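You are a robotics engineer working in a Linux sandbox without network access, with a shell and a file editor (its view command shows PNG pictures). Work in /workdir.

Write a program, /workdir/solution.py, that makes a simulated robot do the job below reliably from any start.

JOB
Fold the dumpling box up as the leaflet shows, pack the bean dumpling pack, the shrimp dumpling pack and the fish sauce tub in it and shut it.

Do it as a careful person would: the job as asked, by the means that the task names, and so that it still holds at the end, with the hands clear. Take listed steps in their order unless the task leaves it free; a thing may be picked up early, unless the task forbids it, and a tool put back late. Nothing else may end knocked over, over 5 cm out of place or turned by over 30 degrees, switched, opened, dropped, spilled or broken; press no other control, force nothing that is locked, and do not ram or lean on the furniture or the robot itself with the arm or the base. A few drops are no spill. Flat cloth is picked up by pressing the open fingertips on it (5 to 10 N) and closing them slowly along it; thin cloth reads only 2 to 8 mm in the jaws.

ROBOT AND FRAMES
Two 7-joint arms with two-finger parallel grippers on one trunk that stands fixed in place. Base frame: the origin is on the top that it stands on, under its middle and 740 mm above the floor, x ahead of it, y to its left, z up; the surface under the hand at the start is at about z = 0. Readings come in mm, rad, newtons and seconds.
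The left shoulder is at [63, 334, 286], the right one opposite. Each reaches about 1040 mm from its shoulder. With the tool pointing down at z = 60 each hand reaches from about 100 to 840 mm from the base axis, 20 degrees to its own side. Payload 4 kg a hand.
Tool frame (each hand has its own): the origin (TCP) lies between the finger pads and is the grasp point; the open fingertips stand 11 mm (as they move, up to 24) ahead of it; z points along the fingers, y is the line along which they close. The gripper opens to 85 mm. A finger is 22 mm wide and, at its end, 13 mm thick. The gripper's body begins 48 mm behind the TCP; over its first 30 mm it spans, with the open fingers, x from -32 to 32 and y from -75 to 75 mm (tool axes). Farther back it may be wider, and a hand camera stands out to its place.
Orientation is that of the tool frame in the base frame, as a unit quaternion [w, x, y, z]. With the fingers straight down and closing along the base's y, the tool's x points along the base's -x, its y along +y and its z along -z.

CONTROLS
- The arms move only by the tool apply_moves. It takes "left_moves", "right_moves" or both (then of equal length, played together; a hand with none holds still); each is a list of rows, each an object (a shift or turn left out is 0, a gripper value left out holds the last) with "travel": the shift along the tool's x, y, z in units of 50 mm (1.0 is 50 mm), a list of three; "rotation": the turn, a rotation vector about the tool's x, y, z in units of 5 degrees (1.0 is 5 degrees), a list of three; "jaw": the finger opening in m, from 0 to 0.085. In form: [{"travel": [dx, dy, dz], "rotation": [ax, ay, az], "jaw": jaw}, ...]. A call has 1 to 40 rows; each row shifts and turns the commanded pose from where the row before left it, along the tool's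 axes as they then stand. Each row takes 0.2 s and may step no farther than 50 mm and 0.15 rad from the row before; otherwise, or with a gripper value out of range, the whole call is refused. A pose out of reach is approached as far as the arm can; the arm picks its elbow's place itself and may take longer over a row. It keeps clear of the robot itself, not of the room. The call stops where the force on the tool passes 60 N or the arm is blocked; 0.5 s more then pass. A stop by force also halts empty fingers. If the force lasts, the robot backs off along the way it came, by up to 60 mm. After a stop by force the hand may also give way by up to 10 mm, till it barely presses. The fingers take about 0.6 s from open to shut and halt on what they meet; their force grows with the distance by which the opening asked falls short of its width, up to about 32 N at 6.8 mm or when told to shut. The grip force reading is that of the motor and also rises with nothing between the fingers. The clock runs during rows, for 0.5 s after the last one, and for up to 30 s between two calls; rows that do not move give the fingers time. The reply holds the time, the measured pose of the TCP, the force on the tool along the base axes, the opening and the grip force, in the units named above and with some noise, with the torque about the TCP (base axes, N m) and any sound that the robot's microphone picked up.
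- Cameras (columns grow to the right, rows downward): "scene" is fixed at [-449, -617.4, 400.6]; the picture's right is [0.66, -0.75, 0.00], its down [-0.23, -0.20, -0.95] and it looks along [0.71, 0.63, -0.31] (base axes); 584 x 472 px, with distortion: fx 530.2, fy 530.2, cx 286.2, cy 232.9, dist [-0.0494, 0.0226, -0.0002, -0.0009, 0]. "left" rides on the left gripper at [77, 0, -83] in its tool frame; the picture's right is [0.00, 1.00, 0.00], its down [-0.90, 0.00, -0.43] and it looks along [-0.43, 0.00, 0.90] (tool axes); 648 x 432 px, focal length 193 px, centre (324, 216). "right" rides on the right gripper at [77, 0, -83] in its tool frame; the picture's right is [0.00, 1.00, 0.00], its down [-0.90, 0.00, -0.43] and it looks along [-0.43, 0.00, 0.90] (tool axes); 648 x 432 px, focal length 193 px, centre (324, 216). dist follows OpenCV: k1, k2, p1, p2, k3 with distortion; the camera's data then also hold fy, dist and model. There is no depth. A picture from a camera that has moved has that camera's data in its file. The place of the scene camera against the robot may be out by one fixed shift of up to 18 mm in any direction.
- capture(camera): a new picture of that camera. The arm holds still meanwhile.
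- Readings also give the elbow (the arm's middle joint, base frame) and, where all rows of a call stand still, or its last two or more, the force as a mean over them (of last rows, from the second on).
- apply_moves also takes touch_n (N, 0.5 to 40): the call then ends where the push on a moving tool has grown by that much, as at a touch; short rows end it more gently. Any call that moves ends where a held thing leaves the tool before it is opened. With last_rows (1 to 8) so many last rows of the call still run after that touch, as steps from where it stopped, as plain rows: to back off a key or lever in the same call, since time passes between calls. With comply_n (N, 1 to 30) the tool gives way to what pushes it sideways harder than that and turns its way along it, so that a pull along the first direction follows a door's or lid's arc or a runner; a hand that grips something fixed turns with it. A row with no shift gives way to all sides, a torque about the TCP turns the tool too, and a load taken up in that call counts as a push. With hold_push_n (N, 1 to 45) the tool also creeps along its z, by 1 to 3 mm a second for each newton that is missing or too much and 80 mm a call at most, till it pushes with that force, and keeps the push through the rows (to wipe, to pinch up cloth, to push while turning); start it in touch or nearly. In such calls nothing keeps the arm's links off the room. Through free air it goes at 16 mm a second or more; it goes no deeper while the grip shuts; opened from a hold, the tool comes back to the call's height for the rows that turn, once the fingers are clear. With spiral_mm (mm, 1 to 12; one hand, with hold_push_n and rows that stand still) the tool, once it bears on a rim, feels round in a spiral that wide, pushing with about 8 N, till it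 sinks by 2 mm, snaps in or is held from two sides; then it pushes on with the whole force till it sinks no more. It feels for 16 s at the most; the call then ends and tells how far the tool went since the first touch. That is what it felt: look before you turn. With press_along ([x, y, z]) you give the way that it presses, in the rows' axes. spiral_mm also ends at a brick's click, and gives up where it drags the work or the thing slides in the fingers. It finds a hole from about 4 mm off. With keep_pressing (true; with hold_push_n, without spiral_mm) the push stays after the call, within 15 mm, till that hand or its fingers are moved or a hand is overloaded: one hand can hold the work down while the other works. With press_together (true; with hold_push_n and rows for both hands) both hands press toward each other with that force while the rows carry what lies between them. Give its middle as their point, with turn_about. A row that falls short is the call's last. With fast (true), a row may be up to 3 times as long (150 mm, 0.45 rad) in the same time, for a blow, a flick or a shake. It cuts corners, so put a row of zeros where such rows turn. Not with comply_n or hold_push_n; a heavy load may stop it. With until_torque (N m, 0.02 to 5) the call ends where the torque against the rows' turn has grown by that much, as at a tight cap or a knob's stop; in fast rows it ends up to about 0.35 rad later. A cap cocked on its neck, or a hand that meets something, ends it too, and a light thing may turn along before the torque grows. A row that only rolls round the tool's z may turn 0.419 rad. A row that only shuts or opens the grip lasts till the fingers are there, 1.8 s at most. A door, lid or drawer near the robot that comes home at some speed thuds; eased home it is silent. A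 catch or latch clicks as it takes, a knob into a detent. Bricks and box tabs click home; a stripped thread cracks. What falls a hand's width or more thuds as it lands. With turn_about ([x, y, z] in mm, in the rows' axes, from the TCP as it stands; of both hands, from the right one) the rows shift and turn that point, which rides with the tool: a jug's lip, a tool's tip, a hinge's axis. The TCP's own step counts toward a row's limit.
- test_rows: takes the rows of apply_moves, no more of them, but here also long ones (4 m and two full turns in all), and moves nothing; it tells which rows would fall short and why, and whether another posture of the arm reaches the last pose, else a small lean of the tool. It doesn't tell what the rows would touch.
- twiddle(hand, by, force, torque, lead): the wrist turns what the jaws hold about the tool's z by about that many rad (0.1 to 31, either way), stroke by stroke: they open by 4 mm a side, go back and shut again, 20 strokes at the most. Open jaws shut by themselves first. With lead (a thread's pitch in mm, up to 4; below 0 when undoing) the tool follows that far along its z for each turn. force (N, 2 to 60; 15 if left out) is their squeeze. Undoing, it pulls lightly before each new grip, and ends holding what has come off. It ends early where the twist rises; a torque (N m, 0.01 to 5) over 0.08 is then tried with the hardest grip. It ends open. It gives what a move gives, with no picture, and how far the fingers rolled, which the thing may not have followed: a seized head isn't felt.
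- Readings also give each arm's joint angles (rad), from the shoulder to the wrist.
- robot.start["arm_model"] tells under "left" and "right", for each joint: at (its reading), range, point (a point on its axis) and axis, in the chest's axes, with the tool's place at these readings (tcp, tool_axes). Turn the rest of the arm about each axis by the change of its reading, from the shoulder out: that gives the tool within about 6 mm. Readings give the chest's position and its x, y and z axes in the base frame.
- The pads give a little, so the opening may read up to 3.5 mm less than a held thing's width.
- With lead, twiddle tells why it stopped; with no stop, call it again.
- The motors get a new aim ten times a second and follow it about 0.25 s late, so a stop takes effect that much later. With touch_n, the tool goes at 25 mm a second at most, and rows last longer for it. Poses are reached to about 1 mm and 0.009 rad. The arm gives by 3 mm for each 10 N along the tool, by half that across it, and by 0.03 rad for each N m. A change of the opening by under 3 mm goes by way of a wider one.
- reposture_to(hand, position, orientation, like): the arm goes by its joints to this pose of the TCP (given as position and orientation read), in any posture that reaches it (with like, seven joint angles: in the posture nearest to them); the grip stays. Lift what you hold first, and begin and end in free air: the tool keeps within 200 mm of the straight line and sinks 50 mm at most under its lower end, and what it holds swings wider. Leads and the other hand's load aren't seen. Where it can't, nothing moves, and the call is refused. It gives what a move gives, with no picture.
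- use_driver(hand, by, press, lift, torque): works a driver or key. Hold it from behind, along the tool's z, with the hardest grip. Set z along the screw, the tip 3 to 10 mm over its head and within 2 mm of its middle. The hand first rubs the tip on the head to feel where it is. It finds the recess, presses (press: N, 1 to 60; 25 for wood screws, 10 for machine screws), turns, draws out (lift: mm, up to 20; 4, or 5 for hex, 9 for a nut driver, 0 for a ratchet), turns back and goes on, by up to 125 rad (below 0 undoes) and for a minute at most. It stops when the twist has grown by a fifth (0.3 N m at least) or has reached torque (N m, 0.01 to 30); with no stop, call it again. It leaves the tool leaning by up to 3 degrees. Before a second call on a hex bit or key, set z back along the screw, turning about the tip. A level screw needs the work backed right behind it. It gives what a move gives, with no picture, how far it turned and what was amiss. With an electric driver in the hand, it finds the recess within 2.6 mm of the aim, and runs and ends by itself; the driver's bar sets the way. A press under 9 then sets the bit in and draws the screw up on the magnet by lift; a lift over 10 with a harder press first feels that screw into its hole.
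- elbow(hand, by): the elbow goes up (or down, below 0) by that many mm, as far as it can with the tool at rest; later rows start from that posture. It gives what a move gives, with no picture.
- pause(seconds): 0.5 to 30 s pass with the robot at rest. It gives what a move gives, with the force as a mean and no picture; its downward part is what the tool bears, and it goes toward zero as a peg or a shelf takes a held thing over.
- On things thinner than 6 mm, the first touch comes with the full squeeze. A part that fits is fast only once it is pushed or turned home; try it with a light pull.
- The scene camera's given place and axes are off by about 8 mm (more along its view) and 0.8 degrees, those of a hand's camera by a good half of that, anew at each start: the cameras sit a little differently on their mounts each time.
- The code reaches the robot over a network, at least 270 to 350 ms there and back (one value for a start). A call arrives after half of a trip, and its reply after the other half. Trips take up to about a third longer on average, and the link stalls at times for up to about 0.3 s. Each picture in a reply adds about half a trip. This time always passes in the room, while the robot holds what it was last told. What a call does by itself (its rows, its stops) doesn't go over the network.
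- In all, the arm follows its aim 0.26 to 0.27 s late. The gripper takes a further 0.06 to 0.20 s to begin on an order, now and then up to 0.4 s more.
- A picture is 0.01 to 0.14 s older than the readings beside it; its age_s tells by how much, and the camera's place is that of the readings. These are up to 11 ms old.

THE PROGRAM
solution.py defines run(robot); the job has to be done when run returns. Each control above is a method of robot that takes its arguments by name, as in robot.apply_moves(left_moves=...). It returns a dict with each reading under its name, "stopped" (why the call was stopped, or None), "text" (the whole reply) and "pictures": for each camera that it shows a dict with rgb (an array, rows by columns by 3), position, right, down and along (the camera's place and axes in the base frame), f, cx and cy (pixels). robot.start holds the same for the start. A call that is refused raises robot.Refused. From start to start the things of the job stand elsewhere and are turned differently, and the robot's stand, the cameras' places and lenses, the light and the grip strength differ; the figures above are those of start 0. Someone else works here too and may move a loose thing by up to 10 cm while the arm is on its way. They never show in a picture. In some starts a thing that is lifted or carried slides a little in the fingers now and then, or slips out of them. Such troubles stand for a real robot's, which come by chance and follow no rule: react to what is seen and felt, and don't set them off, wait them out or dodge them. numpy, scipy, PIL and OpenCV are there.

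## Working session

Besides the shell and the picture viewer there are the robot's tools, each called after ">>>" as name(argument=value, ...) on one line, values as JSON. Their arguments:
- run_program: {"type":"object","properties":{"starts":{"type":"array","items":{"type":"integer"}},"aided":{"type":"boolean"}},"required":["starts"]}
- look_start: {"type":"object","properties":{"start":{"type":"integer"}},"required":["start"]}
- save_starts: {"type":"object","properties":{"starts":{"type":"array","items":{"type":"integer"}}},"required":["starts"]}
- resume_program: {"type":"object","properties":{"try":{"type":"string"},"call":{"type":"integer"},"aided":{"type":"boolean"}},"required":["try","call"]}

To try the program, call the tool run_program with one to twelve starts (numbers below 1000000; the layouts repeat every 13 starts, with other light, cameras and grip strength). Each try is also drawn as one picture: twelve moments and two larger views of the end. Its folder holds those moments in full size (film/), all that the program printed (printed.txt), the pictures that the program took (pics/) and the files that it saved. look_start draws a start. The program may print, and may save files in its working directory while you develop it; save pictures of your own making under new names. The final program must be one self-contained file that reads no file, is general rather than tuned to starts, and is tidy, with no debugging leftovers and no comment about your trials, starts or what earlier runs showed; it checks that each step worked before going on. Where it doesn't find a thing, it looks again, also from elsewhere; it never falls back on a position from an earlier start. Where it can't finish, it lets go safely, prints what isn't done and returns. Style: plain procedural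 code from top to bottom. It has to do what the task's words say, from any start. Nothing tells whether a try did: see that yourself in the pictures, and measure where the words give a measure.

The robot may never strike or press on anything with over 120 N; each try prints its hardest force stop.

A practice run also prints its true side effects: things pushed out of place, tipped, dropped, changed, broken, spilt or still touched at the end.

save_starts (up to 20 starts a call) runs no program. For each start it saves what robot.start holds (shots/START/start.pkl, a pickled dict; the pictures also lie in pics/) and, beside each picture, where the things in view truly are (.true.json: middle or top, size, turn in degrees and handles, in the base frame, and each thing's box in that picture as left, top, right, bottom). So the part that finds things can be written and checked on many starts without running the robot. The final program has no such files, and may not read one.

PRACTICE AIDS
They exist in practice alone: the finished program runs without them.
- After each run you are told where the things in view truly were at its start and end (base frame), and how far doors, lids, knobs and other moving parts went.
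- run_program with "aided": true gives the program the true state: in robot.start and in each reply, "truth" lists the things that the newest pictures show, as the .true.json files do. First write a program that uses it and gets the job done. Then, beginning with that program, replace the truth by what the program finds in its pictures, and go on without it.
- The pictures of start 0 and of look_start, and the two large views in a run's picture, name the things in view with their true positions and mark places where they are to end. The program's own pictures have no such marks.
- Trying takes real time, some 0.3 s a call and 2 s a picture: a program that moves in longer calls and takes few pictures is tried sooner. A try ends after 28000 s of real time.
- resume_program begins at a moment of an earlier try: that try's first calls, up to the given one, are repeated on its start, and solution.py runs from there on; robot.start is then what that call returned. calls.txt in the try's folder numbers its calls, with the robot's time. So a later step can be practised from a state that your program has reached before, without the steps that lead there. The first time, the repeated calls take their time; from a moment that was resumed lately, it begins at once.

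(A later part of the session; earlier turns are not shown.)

```bash
cd /workdir && cat src/d_fold.py
```

```text
# ---------------------------------------------------------------- getting ready

def get_ready():
    """Brings both hands up into their working posture."""
    for hand, y in (('right', -160), ('left', 150)):
        AIM[hand] = measured(hand)
        go(hand, [np.r_[300, side, 310, AIM[hand][3:]] for side in (AIM[hand][1], min(AIM[hand][1], y))], jaw=85)
    take_posture('right', vec(270, -330, 320, -180, 0, 0))
    take_posture('left', vec(280, 150, 280, 180, 0, 0))


def find_blank():
    """Looks at the blank from three sides, which also tells how the camera sits on its mount."""
    faces = box_faces(FOLDS)
    for height in (230, 270):
        views = []
        for x, y, spin in ((250, 190, 180), (230, 130, 90), (290, 200, 0)):
            go('left', vec(x, y, height, spin, 0, 0))
            views.append(look())
        guess = search(views[0], faces, vec(150, 190, 0), (144, 144, 60), (16, 16, 10))
        BOX[:], share = fit(views, faces, fit(views[:1], faces, guess)[0], calibrate=True)
        trace('blank', BOX, share, MOUNT)  #DEV
        if share > 0.6:
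            return
        MOUNT[:] = 0
    raise RuntimeError('the blank was not found')


def feel_wall():
    go('left', vec(350, 190, 210, 0, -25, 0), jaw=0)
    require(not shift('left', x=200, step=10, touch_n=3), 'no wall was found behind the table')
    pose = measured('left')
    STATE['wall'] = (pose[:3] + axes(pose) @ [-11, 0, TIP])[0]
    trace('wall', STATE['wall'])  #DEV
    go('left', vec(330, 190, 230, 0, -10, 0), jaw=85)


def find_box(pose):
    """Updates the box's place from that pose of the left hand, or from nearby, and gives the view."""
    for offset in ((0, 0, 0), (0, 20, 30), (-20, -20, 50)):
        go('left', moved(pose, *offset), jaw=85)
        view = look()
        place = spot_box(view, BOX)
        trace('box', place)  #DEV
        if place is not None:
            BOX[:] = place
            return view
    raise RuntimeError('the box was lost from sight')


def look_at_blank():
    return find_box(vec(STATE['wall'] - 190, 360, 240, 270, 0, 0))


def look_at_box():
    return find_box(vec(STATE['wall'] - 135, BOX[1] + 60, 240, 270, 0, 0))


def drag_blank():
    """Slides the blank square to the wall: first away from the leaflet, then till it nearly touches the wall.

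    It follows the fingers' twist only in part and only while it slides, so it is slid to and fro where it is askew.
    """
    goal = vec(STATE['wall'] - 152, 275)
    for attempt in range(8):
        look_at_blank()
        miss = goal - at(150, 0, 0)[:2]
        if abs(miss[0]) < 5 + attempt and abs(miss[1]) < 12 and abs(BOX[2]) < 2 + attempt:
            return
        go('left', vec(STATE['wall'] - 190, 480, 240, 270, 0, 0))
        go('right', [at(150, -20, AIM['right'][2], -180), at(150, 0, 100, -180)], jaw=85)
        press('right', at(150, 0, 13, -180), 14)
        start, end = AIM['right'], goal + np.clip(0.15 * miss, -3, 3)
        spots = [start[:2], vec(min(start[0], end[0]), end[1]), end] + [end - [60, 0], end] * round(abs(BOX[2]) / 8)
        gone = np.cumsum(np.linalg.norm(np.diff(spots, axis=0), axis=1))
        spins = np.interp(gone, [0, gone[-1]], [start[3], -180 - np.clip(0.6 * BOX[2], -8, 8)])
        go('right', [np.r_[spot, start[2], spin, 0, 0] for spot, spin in zip(spots[1:], spins)], step=20)
        shift('right', z=30)
        go('right', vec(STATE['wall'] - 250, 140, 150, -180, 0, 0))
    raise RuntimeError('the blank could not be brought to the wall')


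# ---------------------------------------------------------------- folding the tray

def lift_flap(hand, crease, out, length, spin, lean, last):
    """Folds a flat flap up to the last angle.

    The finger's side first carries the flap's edge up by friction, which leaves it a little open. Then the finger goes
    under it and sweeps it over.
    """
    inward = np.r_[-turn(BOX[2]) @ out, 0]
    edge, table = 0, abs(12 * sin(lean))

    def on_arc(angle, push=0, rise=0, radius=length):
        u, v = crease + vec(*out) * (radius * cos(angle) + 11 + edge - push)
        return tip_at(u, v, table + radius * sin(angle) + rise, spin, -out[1] * lean, out[0] * lean)

    go(hand, on_arc(0, -7, 50), jaw=0)
    for _ in range(3):
        go(hand, on_arc(0, -7, 10))
        go(hand, on_arc(0, -7), step=5, rest=0)
        bear(hand, (0, 0, -1), 2.5, 0.5, 8)
        table += AIM[hand][2] - on_arc(0)[2]
        go(hand, on_arc(0), step=4, rest=0)
        bear(hand, inward, 7.5, 3.5)
        edge -= (measured(hand) - on_arc(0))[:3] @ inward
        go(hand, [on_arc(angle, 4.5) for angle in range(0, 31, 5)], step=6, rest=3)
        carried = -force(hand) @ inward > 3
        go(hand, on_arc(30, -15), step=10, rest=0)
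        if carried:
            break
        edge = 0
    go(hand, [on_arc(0, -8, 1), on_arc(8, 3, -0.11 * length)], step=10, rest=0)
    go(hand, [on_arc(angle, 3, -0.135 * length) for angle in range(10, 65, 5)], step=6, rest=0)
    go(hand, [on_arc(angle, 0, 1, 0.75 * length) for angle in np.linspace(80, last, 9)], step=8)
    back = [on_arc(angle, 0, 4, 0.75 * length) for angle in np.linspace(last - 15, 90, 4)]
    go(hand, back + [on_arc(90, -15, 40)], step=15, rest=0)


def crease_back_ear(side):
    """Lays a back ear right over, so that it stays upright, while the other hand holds the back wall down."""
    for _ in range(3):
        if side == 'right':
            go('right', at(70, -150, 90, -270, -15))
            go('left', at(110, 60, 100, 180, 20, 10), jaw=0)
            press('left', tip_at(92, 40, 6, 180, 20, 10), 20)
            lift_flap('right', (80, -83.3), (0, -1), 48, -270, -15, 180)
            shift('left', z=70)
        else:
            go('left', at(95, 150, 100, 270, 20))
            go('right', at(85, -35, 110, -270, 0, -8), jaw=0)
            press('right', tip_at(85, -30, 3, -270, 0, -8), 20)
            lift_flap('left', (76, 83.3), (0, 1), 48, 270, -20, 180)
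            shift('right', z=90)
        shift('left', z=60, rest=0)
        go('right', at(40, -150, 150, -225))
        FOLDS[side + ' back ear'] = 90
        view = look_at_blank()
        if panel_angle(view if side == 'left' else look(side), side + ' back ear', range(0, 91, 15)) > 50:
            return
        drag_blank()
    raise RuntimeError(f'the {side} back ear would not stay up')


def crease_back_ears():
    crease_back_ear('right')
    crease_back_ear('left')


def raise_back_wall():
    """Turns the back wall up by its right ear and sets it against the wall, where the left hand holds the box down."""
    for _ in range(3):
        go('right', [at(90, -70, 120, -180, 15), at(106, -80, 76, -180, 24)], jaw=30)
        go('right', at(91, -82.5, 33, -180, 27))
        grip('right', 0)
        if gap('right') > 1:
            break
        go('right', backed(AIM['right'], 100), jaw=30)
        look_at_blank()
    require(gap('right') > 1, 'the right back ear could not be gripped')
    go('left', vec(STATE['wall'] - 160, 500, 240, 270, 0, 0))
    start, way = BOX.copy(), []
    for angle in np.linspace(5, 90, 18):
        x = min(STATE['wall'] - 64 + angle / 10 - 235 * cos(angle), start[0] + 4 * angle)
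        BOX[:] = x, np.interp(angle, [5, 50], [start[1], 305]), np.interp(angle, [0, 40], [start[2], 0])
        u, z = turn(angle) @ [37.5, 32] + [53.5, 1 + angle / 60]
        way.append(at(u, -82.5, z, -180, 27 - angle))
    go('right', way, step=10)
    FOLDS['back wall'] = 90
    look_at_box()
    go('left', [at(-70, 110, 200, 360, 0, 15), tip_at(-10, 30, 90, 360, -5, 26)], jaw=0)
    press('left', tip_at(-10, 12, 7, 360, -5, 26), 6)
    grip('right', 25)
    go('right', [at(5, -88, 100, -180, -50), at(-90, -130, 150, -180, -15)], step=25)
    floor = backed(AIM['left'], -TIP)[2] - 2.5
    go('left', [tip_at(-10, 12, floor, 360, -7, 13), tip_at(10, 12, floor, 360, -7, 13)], step=8)
    BOX[0] = STATE['wall'] - 54


def front_wall_pose(hand, u=-54.5, v=55, z=52, lean=8):
    return at(u, SIGN[hand] * v, z, SIGN[hand] * 270, -1.5, SIGN[hand] * lean)


def raise_front_wall():
    """Folds the front wall past upright. By it the right hand takes the box to where both arms reach it well."""
    bear('left', (0, 0, -1), 18, 3)
    approach = [at(-120, -110, 150, spin, 0, -10) for spin in (0, -270)] + [front_wall_pose('right', -70, 88, 125, 20)]
    for _ in range(3):
        go('right', at(-140, -62, 130, 0, 0, -15))
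        lift_flap('right', (-53.5, -62), (-1, 0), 68, 0, 22, 124)
        go('right', approach, jaw=60)
        go('right', front_wall_pose('right', -70, 62, 57, 20))
        go('right', front_wall_pose('right', -54.5, 62, 58, 20), jaw=0, step=4, rest=4)
        if gap('right') > 1:
            break
        go('right', approach[::-1], jaw=30)
    require(gap('right') > 1, 'the front wall did not come up')
    bear('left', (0, 0, -1), 3, -4)
    leftward = 345 + 1.1 * (500 - STATE['wall']) - BOX[1]
    move({hand: moved(AIM[hand], y=leftward) for hand in SIGN}, step=12)
    BOX[1] += leftward
    bear('right', (1, 0, 0), 7, 3, 16)
    go('left', backed(AIM['left'], 130))
    FOLDS['front wall'] = 90
    look_at_box()


def turn_front_ear(hand):
    """Sweeps a front ear right round with the open jaws and pinches it to the front wall; it then stays turned in."""
    go(hand, front_wall_pose(hand, -105, 115, 120), jaw=40)
    go(hand, front_wall_pose(hand, -105, 115))
    go(hand, [front_wall_pose(hand, u, v) for u, v in ((-85, 115), (-65, 110), (-54.5, 97), (-54.5, 57))], step=12)
    grip(hand, 0)
    require(gap(hand) > 3.5, f'the {hand} front ear did not turn in')
    go(hand, front_wall_pose(hand, -50.5, 57))
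    FOLDS[hand + ' front ear'] = 100


def hold_front_wall(hand):
    go(hand, [at(-100, SIGN[hand] * 160, 130, spin) for spin in (AIM[hand][3], SIGN[hand] * 270)]
       + [front_wall_pose(hand, v=65, z=120)], jaw=30)
    go(hand, front_wall_pose(hand))
    grip(hand, 0)
    require(gap(hand) > 1, 'the front wall could not be gripped')
    go(hand, front_wall_pose(hand, -50.5))


def let_go(hand):
    shift(hand, x=-3.5, rest=0)
    grip(hand, 40)
    go(hand, backed(AIM[hand], 75))


def raise_side_wall(hand, extra=0):
    """The other hand tips the box, so that a finger gets under the side strip and can sweep it upright.

    The box stands a little off the wall meanwhile, so that it tips freely and the lid's wing leans out of the strip's way.
    """
    s, holder, spin = SIGN[hand], OTHER[hand], FORWARD[hand]
    level = AIM[holder]
    off_wall = min(measured(holder)[0] - 2, level[0] - 3) - extra

    def tipped(angle):
        v, z = turn(angle) @ [85.5 + s * (level[1] - BOX[1]), level[2]]
        return vec(off_wall, BOX[1] + s * (v - 85.5), z, level[3], level[4], level[5] - s * angle)

    def under(angle, back=0):
        lean, radius = np.interp(angle, [50, 88], [26, 18]), np.interp(angle, [40, 88], [100, 122])
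        u = np.interp(angle, [45, 88], [-39.5, -35.5]) - 11 * cos(lean) - back
        return tip_at(u, s * (99.5 + radius * cos(angle)), radius * sin(angle) - 20.5 - 11 * sin(lean),
                      spin, -lean, np.interp(angle, [40, 75], [8 * (s > 0), 0]))

    go(hand, [at(-100, s * 160, 130, AIM[hand][3]), at(-100, s * 160, 130, spin)], jaw=0)
    go(holder, [tipped(0), tipped(5), tipped(10)], step=8, rest=1)
    go(hand, [under(35, 35), under(19, 25)])
    go(hand, under(19, extra), step=10, rest=1)
    move({hand: [under(25, extra), under(31, extra)], holder: [tipped(5), moved(tipped(0), z=-3)]}, step=8, rest=1)
    for back in (2, 6, 10):
        move({hand: under(36, back), holder: moved(level, x=-3 - back, z=-3)}, rest=0)
        go(hand, [under(angle, back) for angle in range(40, 89, 8)], step=14)
        if np.linalg.norm(force(hand)) < 6:
            move({hand: under(88), holder: moved(level, z=-1)}, step=5, rest=0)
            return
        go(hand, [under(angle, back) for angle in (72, 56, 40)], step=14, rest=0)
    raise RuntimeError(f'the {hand} side wall did not come up')


def astride(hand, outer_pad, z, jaw, tilt=0):
    """The jaws across a side wall, with the tip of the outer pad so far out and at that height."""
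    v, z = vec(outer_pad, z) + turn(-tilt) @ [-jaw / 2, 0]
    return tip_at(3, SIGN[hand] * v, z, FORWARD[hand], -18, SIGN[hand] * tilt, jaw=jaw)


def roll_inner_wall(hand):
    """One finger keeps the wall upright while the other rolls the strip over the ears and down inside."""
    inward = [astride(hand, v, z, 0) for v, z in ((85, 114), (65, 100), (61, 88), (64, 77))]
    if not go(hand, [moved(AIM[hand], z=14)] + inward, step=10, rest=1, touch_n=15):
        return False
    grip(hand, 64)
    stages = [(64, [(99, 77, 64), (101, 54, 64, 20)]), (60, [(88, 54, 60, 20), (88, 44, 60)]),
              (46, [(89, 38, 46)]), (34, [(89, 30, 34)]), (20, [(88, 26, 20)]), (4, [(84, 28, 4)])]
    for jaw, spots in stages:
        go(hand, [astride(hand, *spot) for spot in spots], jaw=jaw, step=6)
        if force(hand)[2] > (7 if jaw > 50 else 15):
            return False
    return gap(hand) > 5


def seat_tabs(hand):
    """Strokes the doubled wall downward between the fingers, more firmly each time, till both tabs have clicked."""
    for jaw in (4, 3, 2):
        go(hand, astride(hand, 82 + jaw / 2, 8, jaw), step=4, rest=3)
        if STATE['clicks'] >= 2:
            return True
        grip(hand, 12)
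        go(hand, astride(hand, 88, 30, 12))
        grip(hand, jaw - 1)
    return STATE['clicks'] >= 2


def fold_side(hand):
    raise_side_wall(hand)
    STATE['clicks'] = 0
    for attempt in range(1, 4):
        locked = roll_inner_wall(hand) and seat_tabs(hand)
        grip(hand, max(gap(hand), 30))
        shift(hand, z=150 - AIM[hand][2])
        trace('clicks', STATE['clicks'])  #DEV
        if locked:
            FOLDS.update({hand + ' wall': 90, hand + ' inner wall': 180, hand + ' front ear': 90})
            return
        if panel_angle(look(hand), hand + ' wall', range(0, 91, 15)) < 30:
            raise_side_wall(hand, 2 * attempt)
        else:
            go(hand, [astride(hand, 185, z, 0) for z in (150, 45)], jaw=0)
            go(hand, [astride(hand, v, z, 0) for v, z in ((140, 45), (103, 58), (100, 80))], step=12, rest=0)
    raise RuntimeError(f'the {hand} side wall did not lock')


def fold_front_ears():
    turn_front_ear('left')
    let_go('right')
    turn_front_ear('right')
    let_go('right')


def fold_sides():
    fold_side('right')
    hold_front_wall('right')
    let_go('left')
    look_at_box()
    fold_side('left')
    let_go('right')
    look_at_box()
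```

```bash
cd /workdir && cat src/e_pack.py src/f_shut.py src/y_run.py
```

```text
# ---------------------------------------------------------------- packing

def hand_points(jaw):
    """Points on the outside of a hand, with its camera and wrist, in the tool's frame."""
    tip = tip_length(jaw)
    plates = [(-11, 11, jaw / 2, tip), (-11, 11, jaw / 2 + 13, tip), (-14, 14, jaw / 2 + 30, -25), (-20, 20, 75, -50),
              (-20, 20, 75, -80), (35, 97, 20, -68), (35, 97, 20, -115), (0, 78, 46, -160), (0, 78, 46, -195)]
    points = [(x, s * y, z) for x0, x1, y, z in plates for x in np.linspace(x0, x1, 3) for s in (-1, 1)]
    return np.array(points + [(48 * cos(a), 48 * sin(a), z) for z in range(-310, -100, 50) for a in range(0, 360, 30)])


def clearance(pose, name):
    """How far the open left hand stays from the right arm's base, the mast, the wall, the leaflet, the box and other items."""
    x, y, z = (hand_points(85) @ axes(pose).T + pose[:3]).T
    gaps = [np.hypot(x - SHOULDER[0], y + SHOULDER[1]) - np.interp(z, [170, 230], [50, 70]),
            np.hypot(x + 10, y) - 50, np.maximum(np.hypot(np.maximum(x - 30, 0), y) - 40, z - 120),
            STATE['wall'] - x - np.interp(z, [200, 280], [5, 35]),
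            np.max([y - LEAFLET[1], (STATE['wall'] - LEAFLET[0] - x) * cos(30) + z * sin(30), z - 265], axis=0)]
    blocks = [(place, ITEMS[other], ITEM_HEIGHT) for other, place in SEEN.items() if other != name]
    for place, size, height in blocks + [(BOX, (110, 174), 70)] * bool(FOLDS):
        outside = abs((np.c_[x, y] - place[:2]) @ turn(place[2])) - vec(*size) / 2
        gap_to_block = np.maximum(outside.max(1), z - height)
        gaps.append(np.where(gap_to_block > 0, gap_to_block + 8, gap_to_block))
    return np.min(gaps)


def hub(spin, z=170):
    """A pose among the items in which the left hand can turn freely."""
    return vec(180, -90, z, spin, 0, 0)


def grasp_pose(place, level, spin, lean, width):
    """The hand round an item that lies at that level. In the box it has to lean to its camera's side."""
    return tip_at(0, 0, level + 3.5 + 11 * abs(sin(lean)), 0, -lean, jaw=width, place=place + [0, 0, spin])


def choose_grasp(name):
    """The grasp with the most room and the least lean (its pose, its lean and the width that it spans), or None."""
    options = []
    for spin in range(-360, 361, 15 if 'tub' in name else 90):
        width = ITEMS[name][spin % 180 == 0]
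        for lean in (7, 13, 19, 25, 31, -7, -19, -31):
            pose = grasp_pose(SEEN[name], 0, spin, lean, width)
            distance, heading = wrist_from_shoulder('left', pose)
            if 8 < pose[3] - heading < 352 and 280 < distance < 720:
                way = [*np.linspace(hub(pose[3]), backed(pose, 100), 4), *np.linspace(backed(pose, 35), hub(pose[3], CARRY), 4), pose]
                room = min(clearance(step, name) for step in way)
                options.append((min(room, 25) - 0.5 * abs(lean) - 20 * (lean < 0) - 0.4 * width, room, pose, lean, width))
    options = [option for option in options if option[1] > 0]
    trace('grasp', options and max(options, key=lambda option: option[0]))  #DEV
    return max(options, key=lambda option: option[0])[2:] if options else None


def spot_items(view, middle, reach):
    """Notes the places of the items that the view shows, and gives their names."""
    places = {name: spot_item(view, name, middle, reach) for name in ITEMS if name not in PACKED}
    names = [name for name, place in places.items() if place is not None]
    SEEN.update({name: places[name] for name in names})
    return names


def slide_item(place, goal):
    """Slides an item toward the goal with the fingertips on its top."""
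    def on_top(x, y):
        lean = np.interp(STATE['wall'] - x, [20, 110], [-18, 0]), np.interp(y, [-300, 100], [20, -12])
        return tip_at(x, y, ITEM_HEIGHT, 260, *lean, place=np.zeros(3))

    way = goal - place[:2]
    start, end = on_top(*place[:2]), on_top(*place[:2] + way * min(1, 80 / np.linalg.norm(way)))
    go('left', [moved(start, z=170), moved(start, z=20)], jaw=0)
    go('left', start, step=6, touch_n=3)
    bear('left', (0, 0, -1), 4, 1, 8)
    go('left', moved(end, z=AIM['left'][2] - start[2]), step=10, touch_n=20)
    shift('left', z=170)


def find_item(name, attempt):
    """Looks for the item from several sides, beginning at another one with each attempt.

    Where there is no room for the jaws round it, it is first slid toward the open table.
    """
    viewpoints = [(160, -140, 0), (170, -90, 90), (190, -200, 200), (270, 110, 200), (270, 110, 0)]
    for x, y, spin in np.roll(viewpoints, -attempt, 0):
        go('left', vec(x, y, 240, spin, 0, 0), jaw=85)
        if name in spot_items(look(), (170, -80), 310):
            if choose_grasp(name):
                return True
            slide_item(SEEN[name], vec(150, np.clip(SEEN[name][1] - 60, -150, 120)))
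    return False


def holds(width):
    return abs(gap('left') - width) < 5


def pick_up(name):
    """Takes a last look from just above the item and lifts it. Gives the grasp's lean and width, or None."""
    pose = choose_grasp(name)[0]
    go('left', [hub(AIM['left'][3], 200), hub(pose[3]), backed(pose, 100)], jaw=85)
    grasp = name in spot_items(look(), SEEN[name], 110) and choose_grasp(name)
    if not grasp:
        go('left', hub(pose[3]))
        return None
    pose, lean, width = grasp
    if np.linalg.norm(backed(pose, 100) - AIM['left']) > 20:
        go('left', [hub(AIM['left'][3]), hub(pose[3])])
    go('left', [backed(pose, 100), backed(pose, 45)])
    if go('left', pose, step=5, touch_n=4):
        grip('left', width - 8)
    grasped = holds(width) and np.linalg.norm(AIM['left'] - pose) < 5
    go('left', backed(AIM['left'], 35), jaw=None if grasped else 85, step=15)
    go('left', hub(pose[3], CARRY), step=25)
    return (lean, width) if grasped and holds(width) else None


def set_down(place, level, over, lean, width):
    """Brings the held item over that height, lowers it onto what lies at the level and lets go. False: it was lost."""
    pose = grasp_pose(place, level, 0, lean, width)
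    go('left', moved(pose, z=over - level))
    if not holds(width):
        return False
    go('left', moved(pose, z=14), step=15, rest=0)
    go('left', pose, step=3, touch_n=3)
    grip('left', min(width + 12, 85))
    go('left', moved(pose, z=85 - level), step=20, rest=0)
    return True


def put_aside(name, lean, width):
    """Sets the held item down where the table is free."""
    def room(spot):
        distances = [np.linalg.norm((spot - place)[:2]) - 80 for other, place in SEEN.items() if other != name]
        return min([clearance(grasp_pose(spot, 0, 0, lean, width), name)] + distances)

    spot = max((vec(x, y, spin) for x in (120, 155, 190) for y in (-140, -185, -230) for spin in (0, 180)), key=room)
    go('left', hub(spot[2], CARRY), rest=0)
    set_down(spot, 0, 35, lean, width)
    SEEN[name] = spot + [0, 0, 90 * (width > 60)]
    go('left', hub(spot[2], 200), rest=0)


def park_right_hand():
    go('right', [np.r_[300, min(AIM['right'][1], 190), 320, AIM['right'][3], 0, 0], vec(300, -200, 330, -180, 0, 0),
                 vec(330, -540, 330, -180, 0, 0)])


def clear_blank():
    """An item that lies on the blank is put on the table beside it."""
    for attempt in range(5):
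        go('left', vec(250, 150, 240, 180, 0, 0), jaw=85)
        view = look()
        blank = silhouette(view, box_faces(FOLDS), BOX)
        on_blank = [name for name in spot_items(view, BOX, 300) if sample(blank, project(view, vec(*SEEN[name][:2], 2)[None])) > 0]
        if not on_blank:
            return
        park_right_hand()
        grasp = find_item(on_blank[0], attempt) and pick_up(on_blank[0])
        if grasp:
            put_aside(on_blank[0], *grasp)
    raise RuntimeError('the blank could not be cleared')


def lies_in_box(name, level):
    for u, spin in ((-25, 350), (-35, 270)):
        go('left', at(u, 0, 170, spin, -10), jaw=85)
        view = look()
        if any(spot_item(view, name, BOX, 45, z + ITEM_HEIGHT) is not None for z in np.arange(level, 0, -ITEM_HEIGHT)):
            return True
    return False


def pack_item(name):
    """Carries the item low over the table and stacks it in the box. One that slips away is searched for and taken again.

    It counts as packed where it is seen in the box, or else was let go in the box and is nowhere on the table.
    """
    level = 2 + ITEM_HEIGHT * len(PACKED)

    def beside_box(z):
        return vec(STATE['wall'] - 130, BOX[1] - 175, z, 320, 0, 0)

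    for attempt in range(7):
        go('left', beside_box(230), rest=0)
        grasp = find_item(name, attempt) and pick_up(name)
        delivered = False
        if grasp and grasp[0] > -10:
            go('left', [hub(180, CARRY), vec(190, 85, CARRY, 255, 0, 0), beside_box(CARRY), beside_box(120)], step=30, rest=0)
            delivered = set_down(at(3, 0, 0, 352)[[0, 1, 3]], level, 85, np.clip(grasp[0], 10, 18 + level / 3), grasp[1])
        else:
            if grasp:
                put_aside(name, *grasp)
            go('left', [hub(180, 230), beside_box(230)], rest=0)
        if lies_in_box(name, level) or (delivered and go('left', beside_box(230), rest=0) and not find_item(name, attempt)):
            PACKED.append(name)
            SEEN.pop(name, None)
            return
    raise RuntimeError(f'the {name} could not be put in the box')


def pack_items():
    park_right_hand()
    for name in ITEMS:
        pack_item(name)
    look_at_box()


# ---------------------------------------------------------------- shutting

def steady_box(hand, lean):
    """Pinches the front wall from the side, so that the hand is out of the lid's way."""
    pose = tip_at(-53.5, SIGN[hand] * 48, 51, SIGN[hand] * 270, 0, SIGN[hand] * lean)
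    go(hand, [at(-90, SIGN[hand] * 170, 200, spin) for spin in (AIM[hand][3], SIGN[hand] * 270)] + [backed(pose, 80)], jaw=40)
    go(hand, pose, step=20)
    grip(hand, 0)
    require(gap(hand) > 1, 'the front wall could not be gripped')


def release_box(hand):
    grip(hand, 30)
    go(hand, backed(AIM[hand], 90), rest=0)


def slide_box(off_wall, *hands):
    forward = STATE['wall'] - 54 - off_wall - BOX[0]
    move({hand: moved(AIM[hand], x=forward) for hand in hands}, step=15)
    BOX[0] += forward


def crease_wing(hand):
    """Sweeps a wing forward and presses it flat on the lid, against the wall, so that it stays square to the lid."""
    s, holder = SIGN[hand], OTHER[hand]

    def behind(angle, off=0, z=108):
        normal, radius = vec(cos(angle), s * sin(angle), 0), np.interp(angle, [0, 180], [46, 32])
        hinge = vec(np.interp(angle, [0, 40], [68, 53.5]), s * 77.5, z)
        return touching(hinge + radius * vec(-sin(angle), s * cos(angle), 0) + (1 + off) * normal, normal,
                        FORWARD[hand], np.interp(angle, [60, 180], [-12, -25]), s * 23)

    beside = at(-60, s * 150, 210, FORWARD[hand])
    go(hand, [at(-60, s * 180, 210, AIM[hand][3]), beside], rest=0)
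    FOLDS[hand + ' wing'] = 100
    for _ in range(3):
        slide_box(80, holder)
        go(hand, [moved(behind(0, 12, 190), y=s * 40), moved(behind(0, 12), y=s * 30)], jaw=0)
        go(hand, [behind(0, 10)] + [behind(angle) for angle in range(10, 91, 10)], step=10)
        slide_box(-1, hand, holder)
        go(hand, [behind(angle) for angle in range(100, 171, 10)] + [behind(178, 2)], step=10, rest=0)
        bear(hand, (1, 0, 0), 6, 2, 8)
        go(hand, [behind(angle, 4) for angle in (160, 140, 120, 100)] + [behind(90, 30), behind(90, 40, 170)], step=20, rest=0)
        slide_box(0, holder)
        go(hand, beside, jaw=85)
        if panel_angle(look(hand), hand + ' wing', range(0, 101, 20)) > 50:
            return
    raise RuntimeError(f'the {hand} wing would not stay folded')


def crease_wings():
    go('right', [vec(300, -200, 330, -180, 0, 0), vec(STATE['wall'] - 170, BOX[1] - 190, 300, -225, 0, 0)], rest=0)
    go('left', at(-40, 180, 210, 300), rest=0)
    steady_box('right', 15)
    crease_wing('left')
    steady_box('left', 35)
    release_box('right')
    crease_wing('right')


def lid_spot(v, lid, along, tuck=0, down=0):
    """A spot so far along the lid and down the tuck flap, on their outside, when they stand at these angles."""
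    u, z = vec(53.5, 68) + turn(lid) @ (vec(0, along) + turn(tuck) @ vec(1, down))
    return vec(u, v, z)


def on_lid(lid, off=0):
    normal = vec(cos(lid), 0, sin(lid))
    return touching(lid_spot(25, lid, 78) + off * normal, normal, 360, -16, 20)


def on_tuck(lid, tuck, off=0):
    normal = vec(cos(lid + tuck), 0, sin(lid + tuck))
    return touching(lid_spot(-20, lid, 104.5, tuck, 48) + off * normal, normal, 0, np.interp(lid + tuck, [20, 98], [-12, -22]), -25)


def crease_tuck_flap():
    """Pinches the tuck flap and bends it forward, not so far that it loses the spring that will hold the lid."""
    def pinching(tuck, back=0, tilt=None):
        frame = rotation(0, 7 - tuck if tilt is None else tilt, 0) @ axes(vec(0, 0, 0, -90, 0, -28))
        return backed(pose_of(at(*lid_spot(-15, -7, 104.5, tuck, 34) + [8, 0, 0])[:3], frame, -90), TIP + back)

    slide_box(85, 'left')
    go('right', [at(-20, -170, 260, spin, 0, -15) for spin in (AIM['right'][3], -90)], rest=0)
    for jaw in (60, 85):
        go('right', pinching(15, 60, -20), jaw=jaw)
        go('right', pinching(15, 0, -20))
        go('right', pinching(22), jaw=0, rest=4)
        if gap('right') > 1:
            break
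    require(gap('right') > 1, 'the tuck flap could not be gripped')
    go('right', [pinching(tuck) for tuck in range(25, 66, 5)], step=10)
    go('right', [pinching(tuck) for tuck in (50, 40, 28)], rest=0)
    grip('right', 30)
    go('right', pinching(28, 55), rest=0)


def round_hinge(radius, elevation):
    """The right fingertips on a circle about the lid's hinge. Any card that lies inside it clears the front wall."""
    normal = vec(-cos(elevation), 0, sin(elevation))
    return touching(vec(53.5, -20, 68) + radius * normal, normal, 0, -22, -25)


def shut_lid():
    """One finger curls the tuck flap in behind the front wall while another brings the lid down."""
    go('right', [moved(on_tuck(-11, 31, 12), -10, -10, 45), on_tuck(-11, 31, 12)], jaw=0)
    go('right', [on_tuck(*angles) for angles in ((-7, 29), (12, 39), (21, 52), (22, 75))], step=8)
    slide_box(0, 'left', 'right')
    release_box('left')
    go('right', [round_hinge(112, 44), round_hinge(100, 42), round_hinge(98, 36), round_hinge(97, 30)], step=6)
    go('left', [at(-40, 190, 220, spin, 0, 20) for spin in (270, 360)] + [moved(on_lid(36, 6), y=50, z=60), on_lid(36, 6)], jaw=0)
    elevations = (25, 20, 15, 11)
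    move({'left': [on_lid(66 - elevation) for elevation in elevations],
          'right': [round_hinge(97, elevation) for elevation in elevations]}, step=5)
    go('left', on_lid(68), step=3)
    shift('right', -60, -30, 10, rest=0)
    go('left', [on_lid(lid) for lid in (72, 78, 84, 88, 91)], step=4)
    require(force('left')[2] < 12, 'something in the box keeps the lid from shutting')
    go('left', on_lid(85, 8), step=5, rest=0)
    go('left', backed(AIM['left'], 70), rest=0)
    go('right', at(-150, -190, 240, -45), rest=0)
    FOLDS.update({'lid': 90, 'tuck flap': 90})
    require(panel_angle(look_at_box(), 'lid', range(30, 91, 5)) >= 80, 'the lid did not stay shut')


# ---------------------------------------------------------------- the job

def withdraw():
    """Lowers an item that is still held, opens the jaws and draws both hands back."""
    for hand in SIGN:
        try:
            AIM[hand] = measured(hand)
            if gap(hand) > 35 and STATE['reply'][hand + '_grasp_force'] > 15:
                shift(hand, z=20 - AIM[hand][2], step=5, touch_n=3)
            grip(hand, min(gap(hand) + 20, 85))
            go(hand, moved(backed(AIM[hand], 50), z=40), step=10, touch_n=10)
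        except (RuntimeError, STATE['robot'].Refused):
            print(f'The {hand} hand could not be drawn back.')


def run(robot):
    STATE.update(robot=robot, reply=robot.start, clicks=0)
    plan = [('find the blank and bring it to the wall', [get_ready, find_blank, feel_wall, clear_blank, drag_blank]),
            ('raise the back and front walls', [crease_back_ears, raise_back_wall, raise_front_wall, fold_front_ears]),
            ('lock the side walls', [fold_sides]),
            ('pack the three items', [pack_items]),
            ('shut the lid', [crease_wings, crease_tuck_flap, shut_lid])]
    for number, (_, steps) in enumerate(plan):
        try:
            for step in steps:
                mark(step.__name__)  #DEV
                step()
        except (RuntimeError, robot.Refused) as fault:
            print(f'Stopped: {fault}. Not done:', '; '.join(name for name, _ in plan[number:]))
            mark('fault')  #DEV
            withdraw()
            return
    print('The box is folded, packed and shut.')
```

```bash
cd /workdir && cat src/z_dev.py && cat dev/lg.sh dev/sl.sh dev/pv.py dev/sum.py dev/mkdrop.py dev/build.py; ls runs/066_start1043 runs/066_start1043/* | head -60; grep -n "MARK\|mark\|fold_sides\|clicks\|angle" runs/066_start1043/log.txt | head -40
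```

```text
import pickle, inspect, os
np.set_printoptions(precision=1, suppress=True, linewidth=200)
DEV = {'n': 0, 'truth': {}, 'jaw': {'left': 85, 'right': 85}}
def log(*a): open('log.txt', 'a').write(' '.join(map(str, a)) + '\n')
def where(): return '/'.join(f.function for f in inspect.stack()[::-1] if f.filename == inspect.stack()[0].filename and f.function not in ('run', 'where', 'trace_call', 'call', 'move', 'go', 'shift', 'trace_picture', 'look', 'check_way', 'do_job', '<module>', '<listcomp>'))
def true_state(r):
    T = {t['name'].replace('dumpling box ', ''): t for t in r.get('truth') or []}
    DEV['truth'].update(T); b = T.get('dumpling box')
    ab = lambda n: ''.join(w[0] for w in n.split())
    return ' '.join('%s=%.0f' % (ab(n), t['now']) for n, t in sorted(T.items()) if abs(t.get('now', 0)) > 1) + (' B%s y%.0f t%.0f' % (np.array(b['centre']), wrap(b['yaw'] + 90), b['tilt']) if b else '')
def note(r): return [l[:110] for l in r['text'].split('\n') if not l.startswith(('left_', 'right_', 'chest', 'clock', 'left joints', 'right joints', 'hardest', 'stops so'))] or ''
def trace_call(control):
    r = STATE['reply']; DEV['n'] += 1; out = []
    for h, p in DEV.pop('moving', {}).items():
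        m = measured(h); j = np.degrees(r[h + '_joint angles']); d = SIGN[h] * (180 - j[6] - j[0] + j[2] - j[4] * cos(j[5])) - p[3]
        if abs(d) > 50 and not r['stopped']: log('SPIN', h, d, j)
        out.append('| %s %s e%s F%s g%.1f' % (h[0], np.r_[turn(-BOX[2]) @ (m[:2] - BOX[:2]), m[2]], (m - p)[:3], force(h), gap(h)) + (' ELB%s' % vec(*r[h + '_elbow']) if r[h + '_elbow'][0] > STATE.get('wall', 450) - 130 else ''))
    log('#%d t%.0f' % (DEV['n'], r['clock']), where(), true_state(r), *out, note(r))
def trace_picture(r):
    DEV['n'] += 1; true_state(r); its = [(n[:4], t['centre'], t['yaw'], t.get('tilt')) for t in r.get('truth') or [] for n in [t['name']] if n in ITEMS and 'pack' in where()]
    pickle.dump((r, dict(FOLDS), BOX.copy(), MOUNT.copy(), where()), open('p%03d.pkl' % DEV['n'], 'wb'))
    log('#%d PIC' % DEV['n'], where(), *its)
def check_way(ways, poses, jaw):
    DEV['moving'] = dict(zip(ways, poses[-1]))
    for h, way in zip(ways, poses.transpose(1, 0, 2)):
        d = np.array([wrist_from_shoulder(h, p)[0] for p in way]); x = max(backed(p, 310)[0] for p in way); wall = STATE.get('wall', 450)
        if x > wall - 80 or d.min() < 262 or d.max() > 730: log('WRIST', where(), h, way[-1], 'x %.0f d %.0f..%.0f' % (x, d.min(), d.max()))
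def trace(*a): log('  >>', *a)
def mark(name):
    keep = {k: v for k, v in STATE.items() if k not in ('robot', 'reply')}; keep['packed'] = list(PACKED); keep['seen'] = dict(SEEN)
    pickle.dump((keep, dict(AIM), BOX.copy(), dict(FOLDS), MOUNT.copy()), open('state_%03d.pkl' % DEV['n'], 'wb')); log('MARK', DEV['n'], name)
def restore(robot, path):
    keep, aim, box, folds, mount = pickle.loads(path)
    PACKED[:] = keep.pop('packed', []); SEEN.update(keep.pop('seen', {}))
    STATE.update(keep, robot=robot, reply=robot.start, clicks=0); AIM.update(aim); BOX[:] = box; FOLDS.update(folds); MOUNT[:] = mount
    if 'left_position' not in robot.start: call('pause', seconds=0.5)
def fumble(kind):
    done = set()
    if kind == 'flat':
        real = raise_side_wall
        def fake(hand, extra=0):
            if hand in done: return real(hand, extra)
            done.add(hand); s = SIGN[hand]; log('FUMBLE', kind)
            go(hand, [at(-100, s * 160, 130, AIM[hand][3]), at(-100, s * 160, 130, FORWARD[hand]), astride(hand, 110, 100, 0)], jaw=0)
        globals()['raise_side_wall'] = fake
    else:
        real = roll_inner_wall
        def fake(hand):
            if hand in done: return real(hand)
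            done.add(hand); log('FUMBLE', kind)
            if kind == 'half': go(hand, [moved(AIM[hand], z=14)] + [astride(hand, v, z, 0) for v, z in ((85, 114), (65, 100), (61, 88), (64, 77))], step=10)
            return False
        globals()['roll_inner_wall'] = fake
def drops(*F):
    if F and isinstance(F[0], str): fumble(F[0]); F = F[1:]
    F = list(F); real = set_down
    def fake(place, level, over, lean, width):
        f = F.pop(0) if F and place[0] > 300 else None
        if f is None: return real(place, level, over, lean, width)
        end = moved(grasp_pose(place, level, 0, lean, width), z=85 - level)
        if isinstance(f, tuple):
            here = AIM['left'].copy(); way = [moved(here, z=-45), vec(190, 85, 75, 255, 0, 0)]
            go('left', way + [vec(*f, 0, 0)]); log('DROP', f); grip('left', width + 6); go('left', way[::-1] + [here]); return
        go('left', AIM['left'] + f * (end - AIM['left'])); log('DROP', f); grip('left', width + 6); go('left', end)
    globals()['set_down'] = fake
#!/bin/bash
# dev/lg.sh RUN from to : log lines between call numbers, compact
awk -v a=$2 -v b=$3 '/^#/{n=substr($1,2)+0} n>=a && n<=b' /workdir/runs/$1/log.txt | sed -E 's/\. /  /g; s/\.\]/]/g; s/ +/ /g; s/\[ /[/g; s/ \]/]/g; s/ t[0-9]+ [a-z_/]*\/([a-z_]+\/?[a-z_]*) / \1 /' | cut -c1-${4:-190}
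#!/bin/bash
# short log for the packing / lid part
awk -v a=$2 -v b=$3 '/^#/{n=substr($1,2)+0} n>=a && n<=b' /workdir/runs/$1/log.txt | sed -E 's/(lbe|lfe|liw|low|lwt|rbe|rfe|riw|row|rwt)=[0-9]+ //g; s/(bw|fw)=(89|90|91) //g; s/\. /  /g; s/\.\]/]/g; s/ +/ /g; s/\[ /[/g; s/ \]/]/g; s/ t[0-9]+ [a-z_/]*\/([a-z_]+) / \1 /; s/; the commanded pose.*//; s/np.float64//g; s/([0-9]\.[0-9]{2})[0-9]+/\1/g' | cut -c1-${4:-230}
import sys,pickle,glob,cv2,numpy as np
ims=[]
for a in sys.argv[1:]:
    d,n=a.split(':'); d=sorted(glob.glob('/workdir/runs/'+d+'*'))[0]
    if n[0]=='f': im=cv2.imread(sorted(glob.glob(d+'/film/*'))[int(n[1:])])
    else: im=list(pickle.load(open('%s/p%03d.pkl'%(d,int(n)),'rb'))[0]['pictures'].values())[0]['rgb'][...,::-1].copy()
    ims.append(cv2.resize(im,(648,432)))
c=min(2,len(ims))
while len(ims)%c: ims.append(ims[0]*0)
cv2.imwrite('/workdir/tmp/a.png',np.vstack([np.hstack(ims[i:i+c]) for i in range(0,len(ims),c)]))
import sys,glob,re
for d in sorted(glob.glob('/workdir/runs/%s_*'%sys.argv[1]),key=lambda d:int(d.split('start')[1])):
    L=open(d+'/log.txt').read().split('\n'); T='\n'.join(L)
    Fs=[(max(abs(float(x)) for x in m.split()),l.split()[0]+l.split()[2].split('/')[-1]) for l in L for m in re.findall(r'F\[([^\]]*)\]',l) if 'press' not in l and 'lift_flap' not in l and 'bear' not in l]
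    last=[l for l in L if re.search(r' l=\d+',l)]
    lid=' '.join(re.findall(r' ((?:l|tf)=\d+)',last[-1])) if last else ''
    print(d.split('/')[-1],'L%d'%(int(d.split('start')[1])%13),open(d+'/printed.txt').read().strip()[:60].replace('The box is folded, packed and shut.','OK'),'|',lid,'| drags',len(re.findall(r'drag_blank/look_at_blank/find_box\n',T))-1,'ears',len(re.findall(r'angle \w+ back ear',T)),'clicks',re.findall(r'>> clicks (\d)',T),'seat',len(re.findall(r'seat_tabs/grip',T))//2,'slips',len(re.findall(r'(?:pack_item|pick_up|set_down).*held thing',T)),'picks',len(re.findall(r'PIC \S*pick_up',T)),'wings',len(re.findall(r'angle \w+ wing',T)),'F',[(round(f),n) for f,n in sorted(Fs)[-2:]],*set(re.findall(r'SPIN|WRIST (?!feel)\S+',T)))
import pickle,subprocess,sys
plan=eval(sys.argv[1])
T={tuple(round(x) for x in pickle.load(open(f'/workdir/shots/{s}/start.pkl','rb'))['left_position']+pickle.load(open(f'/workdir/shots/{s}/start.pkl','rb'))['right_position']):d for s,d in plan.items()}
subprocess.run(['python3','/workdir/dev/build.py'])
open('/workdir/solution.py','a').write('''
_run = run
def run(robot):
    T = %r
    drops(*T[min(T, key=lambda k: np.linalg.norm(np.r_[robot.start['left_position'], robot.start['right_position']] - k))])
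    _run(robot)
''' % T)
"""build.py [final] | [RUN_DIR MARK body]"""
import sys, glob, re, ast
parts = sorted(glob.glob('/workdir/src/[a-y]_*.py'))
s = ''.join(open(p).read() for p in parts)
if sys.argv[1:] == ['final']:
    s = ''.join(l for l in s.splitlines(True) if not l.rstrip().endswith('#DEV'))
else:
    s += open('/workdir/src/z_dev.py').read()
    if len(sys.argv) == 2: s += '\ndef run(robot):\n    STATE.update(robot=robot, reply=robot.start, clicks=0)\n    try:\n        %s\n    except RuntimeError as e: print("FAULT", e)\n    mark("end")\n' % sys.argv[1]
    if len(sys.argv) > 2:
        d = sorted(glob.glob('/workdir/runs/' + sys.argv[1] + '*'))[0]; n = int(sys.argv[2])
        s += '\ndef run(robot):\n    restore(robot, %r); DEV["n"] = %d\n    try:\n        %s\n    except RuntimeError as e: print("FAULT", e)\n    mark("end")\n' % (open('%s/state_%03d.pkl' % (d, n), 'rb').read(), n, sys.argv[3])
        print(d.split('/')[-1], [l for l in open(d + '/calls.txt') if l.split()[0] == str(n)])
ast.parse(s); open('/workdir/solution.py', 'w').write(s)
runs/066_start1043/calls.txt
runs/066_start1043/film.png
runs/066_start1043/log.txt
runs/066_start1043/p006.pkl
runs/066_start1043/p008.pkl
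runs/066_start1043/p010.pkl
runs/066_start1043/p015.pkl
runs/066_start1043/p018.pkl
runs/066_start1043/p020.pkl
runs/066_start1043/p034.pkl
runs/066_start1043/p036.pkl
runs/066_start1043/p047.pkl
runs/066_start1043/p059.pkl
runs/066_start1043/p083.pkl
runs/066_start1043/p084.pkl
runs/066_start1043/p111.pkl
runs/066_start1043/p118.pkl
runs/066_start1043/p153.pkl
runs/066_start1043/p180.pkl
runs/066_start1043/p193.pkl
runs/066_start1043/p206.pkl
runs/066_start1043/printed.txt
runs/066_start1043/solution.py
runs/066_start1043/state_000.pkl
runs/066_start1043/state_004.pkl
runs/066_start1043/state_010.pkl
runs/066_start1043/state_013.pkl
runs/066_start1043/state_034.pkl
runs/066_start1043/state_059.pkl
runs/066_start1043/state_111.pkl
runs/066_start1043/state_127.pkl
runs/066_start1043/state_153.pkl
runs/066_start1043/state_169.pkl
runs/066_start1043/state_208.pkl

runs/066_start1043:
calls.txt
film
film.png
log.txt
p006.pkl
p008.pkl
p010.pkl
p015.pkl
p018.pkl
p020.pkl
p034.pkl
p036.pkl
p047.pkl
p059.pkl
p083.pkl
p084.pkl
p111.pkl
p118.pkl
p153.pkl
p180.pkl
p193.pkl
p206.pkl
pics
printed.txt
1:MARK 0 get_ready
7:MARK 4 find_blank
15:MARK 10 feel_wall
21:MARK 13 clear_blank
58:MARK 34 drag_blank
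87:MARK 59 crease_back_ears
114:  >> angle right back ear 75 [-1745. -1540. -1144.  -645.   -70.     0.     0.]
143:  >> angle left back ear 90 [-997. -958. -769. -550. -269.   -5.    0.]
144:MARK 111 raise_back_wall
165:MARK 127 raise_front_wall
193:MARK 153 fold_front_ears
210:MARK 169 fold_sides
211:#170 t410 fold_sides/fold_side/raise_side_wall bw=90 fw=90 lbe=92 lfe=172 rfe=100 B[445. 347.   2.] y0 t0 | r [ -98.1 -158.8  130.5] e[1.9 1.2 0.5] F[ 0.  -0.3  0.2] g0.0 
212:#171 t412 fold_sides/fold_side/raise_side_wall bw=89 fw=89 lbe=92 lfe=172 low=9 rfe=100 B[443. 348.  16.] y-1 t10 | l [-53.6  66.3  56.8] e[ 0.2 -0.2  0.6] F[0.1 0.6 0.7] g7.6 
213:#172 t414 fold_sides/fold_side/raise_side_wall bw=88 fw=89 lbe=92 lfe=172 low=9 rfe=100 B[443. 348.  16.] y-1 t10 | r [ -86.4 -193.5   29.9] e[-1.5  0.6  1.1] F[ 0.2  0.2 -0.6] g0.0 
214:#173 t416 fold_sides/fold_side/raise_side_wall bw=89 fw=89 lbe=92 lfe=172 low=9 rfe=100 B[444. 348.  16.] y0 t10 | r [ -60.6 -194.    29.4] e[-0.7  0.   0.6] F[-0.4  0.9 -0.5] g0.0 
215:#174 t418 fold_sides/fold_side/raise_side_wall bw=90 fw=89 lbe=92 lfe=172 rfe=100 riw=2 row=29 rwt=3 B[446. 346.   1.] y0 t0 | r [ -60.1 -184.1   47.8] e[-0.2  1.1  0. ] F[-2.5 -0.3 -0.2] g0.0 | l [-52.2  56.8  52.3] e[ 1.6 -0.2  3.3] F[-2.1  0.8  4.7] g7.6 
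216:#175 t419 fold_sides/fold_side/raise_side_wall bw=90 fw=88 lbe=92 lfe=172 rbe=90 rfe=100 riw=3 row=33 rwt=3 B[445. 346.   1.] y0 t0 | r [ -61.4 -180.    54.1] e[ 0.5  0.4 -0.9] F[-0.4 -1.2 -0.2] g0.0 | l [-52.8  57.1  52.3] e[2.7 0.1 3.3] F[ 1.  -1.4  4.4] g7.6 
217:#176 t423 fold_sides/fold_side/raise_side_wall bw=90 fw=89 lbe=92 lfe=172 rbe=90 rfe=100 riw=5 row=84 rwt=5 B[444. 346.   1.] y0 t0 | r [ -55.7 -103.9  120.8] e[-0.3 -0.2 -0.1] F[-0.5 -0.3  0. ] g0.0 
218:#177 t424 fold_sides/fold_side/raise_side_wall bw=90 fw=90 lbe=92 lfe=172 rbe=90 rfe=100 riw=4 row=86 rwt=5 B[444. 346.   1.] y-1 t0 | r [ -53. -103.  120.] e[ 0.4  0.7 -0.9] F[0.9 0.  0.6] g0.0 | l [-52.4  57.3  52.3] e[-1.9  0.3  1.3] F[-3.9  0.4  4.5] g7.6 
220:#178 t426 fold_sides/fold_side/grip bw=90 fw=90 lbe=92 lfe=172 rbe=90 rfe=100 riw=9 row=90 rwt=11 B[444. 346.   1.] y-1 t0 | r [ -52.9 -103.3  119.9] e[ 0.5  0.4 -1. ] F[ 0.2 -1.1 -0. ] g29.8 
221:#179 t428 fold_sides/fold_side bw=90 fw=90 lbe=92 lfe=172 rfe=100 riw=5 row=90 rwt=5 B[445. 347.   1.] y0 t0 | r [ -53.3 -103.1  149.8] e[-0.1  0.5 -0.2] F[-0.6 -0.4  0.8] g30.3 
222:  >> clicks 0
223:#180 PIC fold_sides/fold_side
224:  >> angle right wall 90 [-6989. -7759. -8107. -7415. -4991. -2008.     0.]
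225:#181 t432 fold_sides/fold_side bw=90 fw=90 lbe=92 lfe=172 rbe=90 rfe=100 riw=9 row=13 rwt=7 B[445. 348.   1.] y0 t0 | r [  -5.  -186.8   66.5] e[-0.5 -1.8 -1.3] F[-0.3  0.1 -0.8] g0.4 
226:#182 t434 fold_sides/fold_side fw=90 lbe=92 lfe=172 rbe=90 rfe=100 riw=9 row=20 rwt=7 B[445. 348.   1.] y0 t0 | r [ -5.  -99.3 103.4] e[-0.6  0.7  0.6] F[ 0.3  0.2 -0.8] g0.4 
227:#183 t439 fold_sides/fold_side/fake/roll_inner_wall bw=90 fw=90 lbe=92 lfe=172 rbe=90 rfe=100 row=20 rwt=7 B[445. 347.   1.] y0 t0 | r [ -3.4 -63.3 100.6] e[1.  0.7 0.8] F[0.  0.6 0.5] g0.4 
228:#184 t442 fold_sides/fold_side/fake/roll_inner_wall/grip bw=90 fw=90 lbe=92 lfe=172 rbe=90 rfe=100 row=20 rwt=7 B[445. 347.   1.] y0 t0 | r [ -3.5 -63.3 100.5] e[0.9 0.7 0.7] F[-0.1  0.   0.1] g64.4 
229:#185 t444 fold_sides/fold_side/fake/roll_inner_wall bw=90 fw=90 lbe=92 lfe=172 rbe=90 rfe=100 row=20 rwt=7 B[445. 347.   1.] y0 t0 | r [ -0.9 -76.   81.6] e[1.3 0.7 1.3] F[-0.1  0.3 -0.2] g64.4 
230:#186 t447 fold_sides/fold_side/fake/roll_inner_wall bw=90 fw=90 lbe=92 lfe=172 rbe=90 rfe=100 row=20 rwt=7 B[445. 347.   1.] y0 t0 | r [ -3.3 -57.5  61.4] e[-0.7  0.5  0.1] F[ 0.1 -0.2  0.1] g60.6 
231:#187 t448 fold_sides/fold_side/fake/roll_inner_wall bw=90 fw=90 lbe=92 lfe=172 rbe=92 rfe=100 row=20 rwt=7 B[445. 347.   1.] y0 t0 | r [ -4.1 -64.9  58. ] e[-0.6  1.1  0.2] F[ 0.3 -0.2 -0.1] g46.6 
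232:#188 t450 fold_sides/fold_side/fake/roll_inner_wall bw=90 fw=90 lbe=92 lfe=172 rbe=92 rfe=100 riw=9 row=20 rwt=7 B[445. 347.   1.] y0 t0 | r [ -4.5 -72.1  51.3] e[-0.5 -0.1 -0. ] F[-0.1  0.  -0.2] g34.6 
233:#189 t452 fold_sides/fold_side/fake/roll_inner_wall bw=90 fw=90 lbe=92 lfe=172 rbe=92 rfe=100 riw=9 row=20 rwt=7 B[445. 347.   1.] y0 t0 | r [ -3.7 -77.9  48.2] e[ 0.6  0.1 -0.2] F[-0.4  0.2  0.3] g20.3 
234:#190 t454 fold_sides/fold_side/fake/roll_inner_wall bw=90 fw=90 lbe=92 lfe=172 rbe=92 rfe=93 riw=9 row=20 rwt=7 B[445. 347.   1.] y0 t0 | r [ -4.5 -82.7  50.8] e[-0.1 -0.7 -0. ] F[ 0.1 -0.2  0.1] g4.6 
235:#191 t456 fold_sides/fold_side/grip bw=90 fw=90 lbe=92 lfe=172 rbe=92 rfe=93 riw=9 row=20 rwt=7 B[445. 347.   1.] y0 t0 | r [ -4.5 -82.7  50.6] e[-0.  -0.4 -0.2] F[-0.2  0.1  0. ] g29.6 
236:#192 t458 fold_sides/fold_side bw=90 fw=90 lbe=92 lfe=172 rbe=92 rfe=93 B[445. 347.   1.] y0 t0 | r [ -5.6 -84.2 150. ] e[-1.1 -1.8  0. ] F[-0.1  0.1  1. ] g29.6 
237:  >> clicks 0
238:#193 PIC fold_sides/fold_side
239:  >> angle right wall 30 [ -4769.  -1845.      0.  -3518.  -7921. -11963. -13349.]
```

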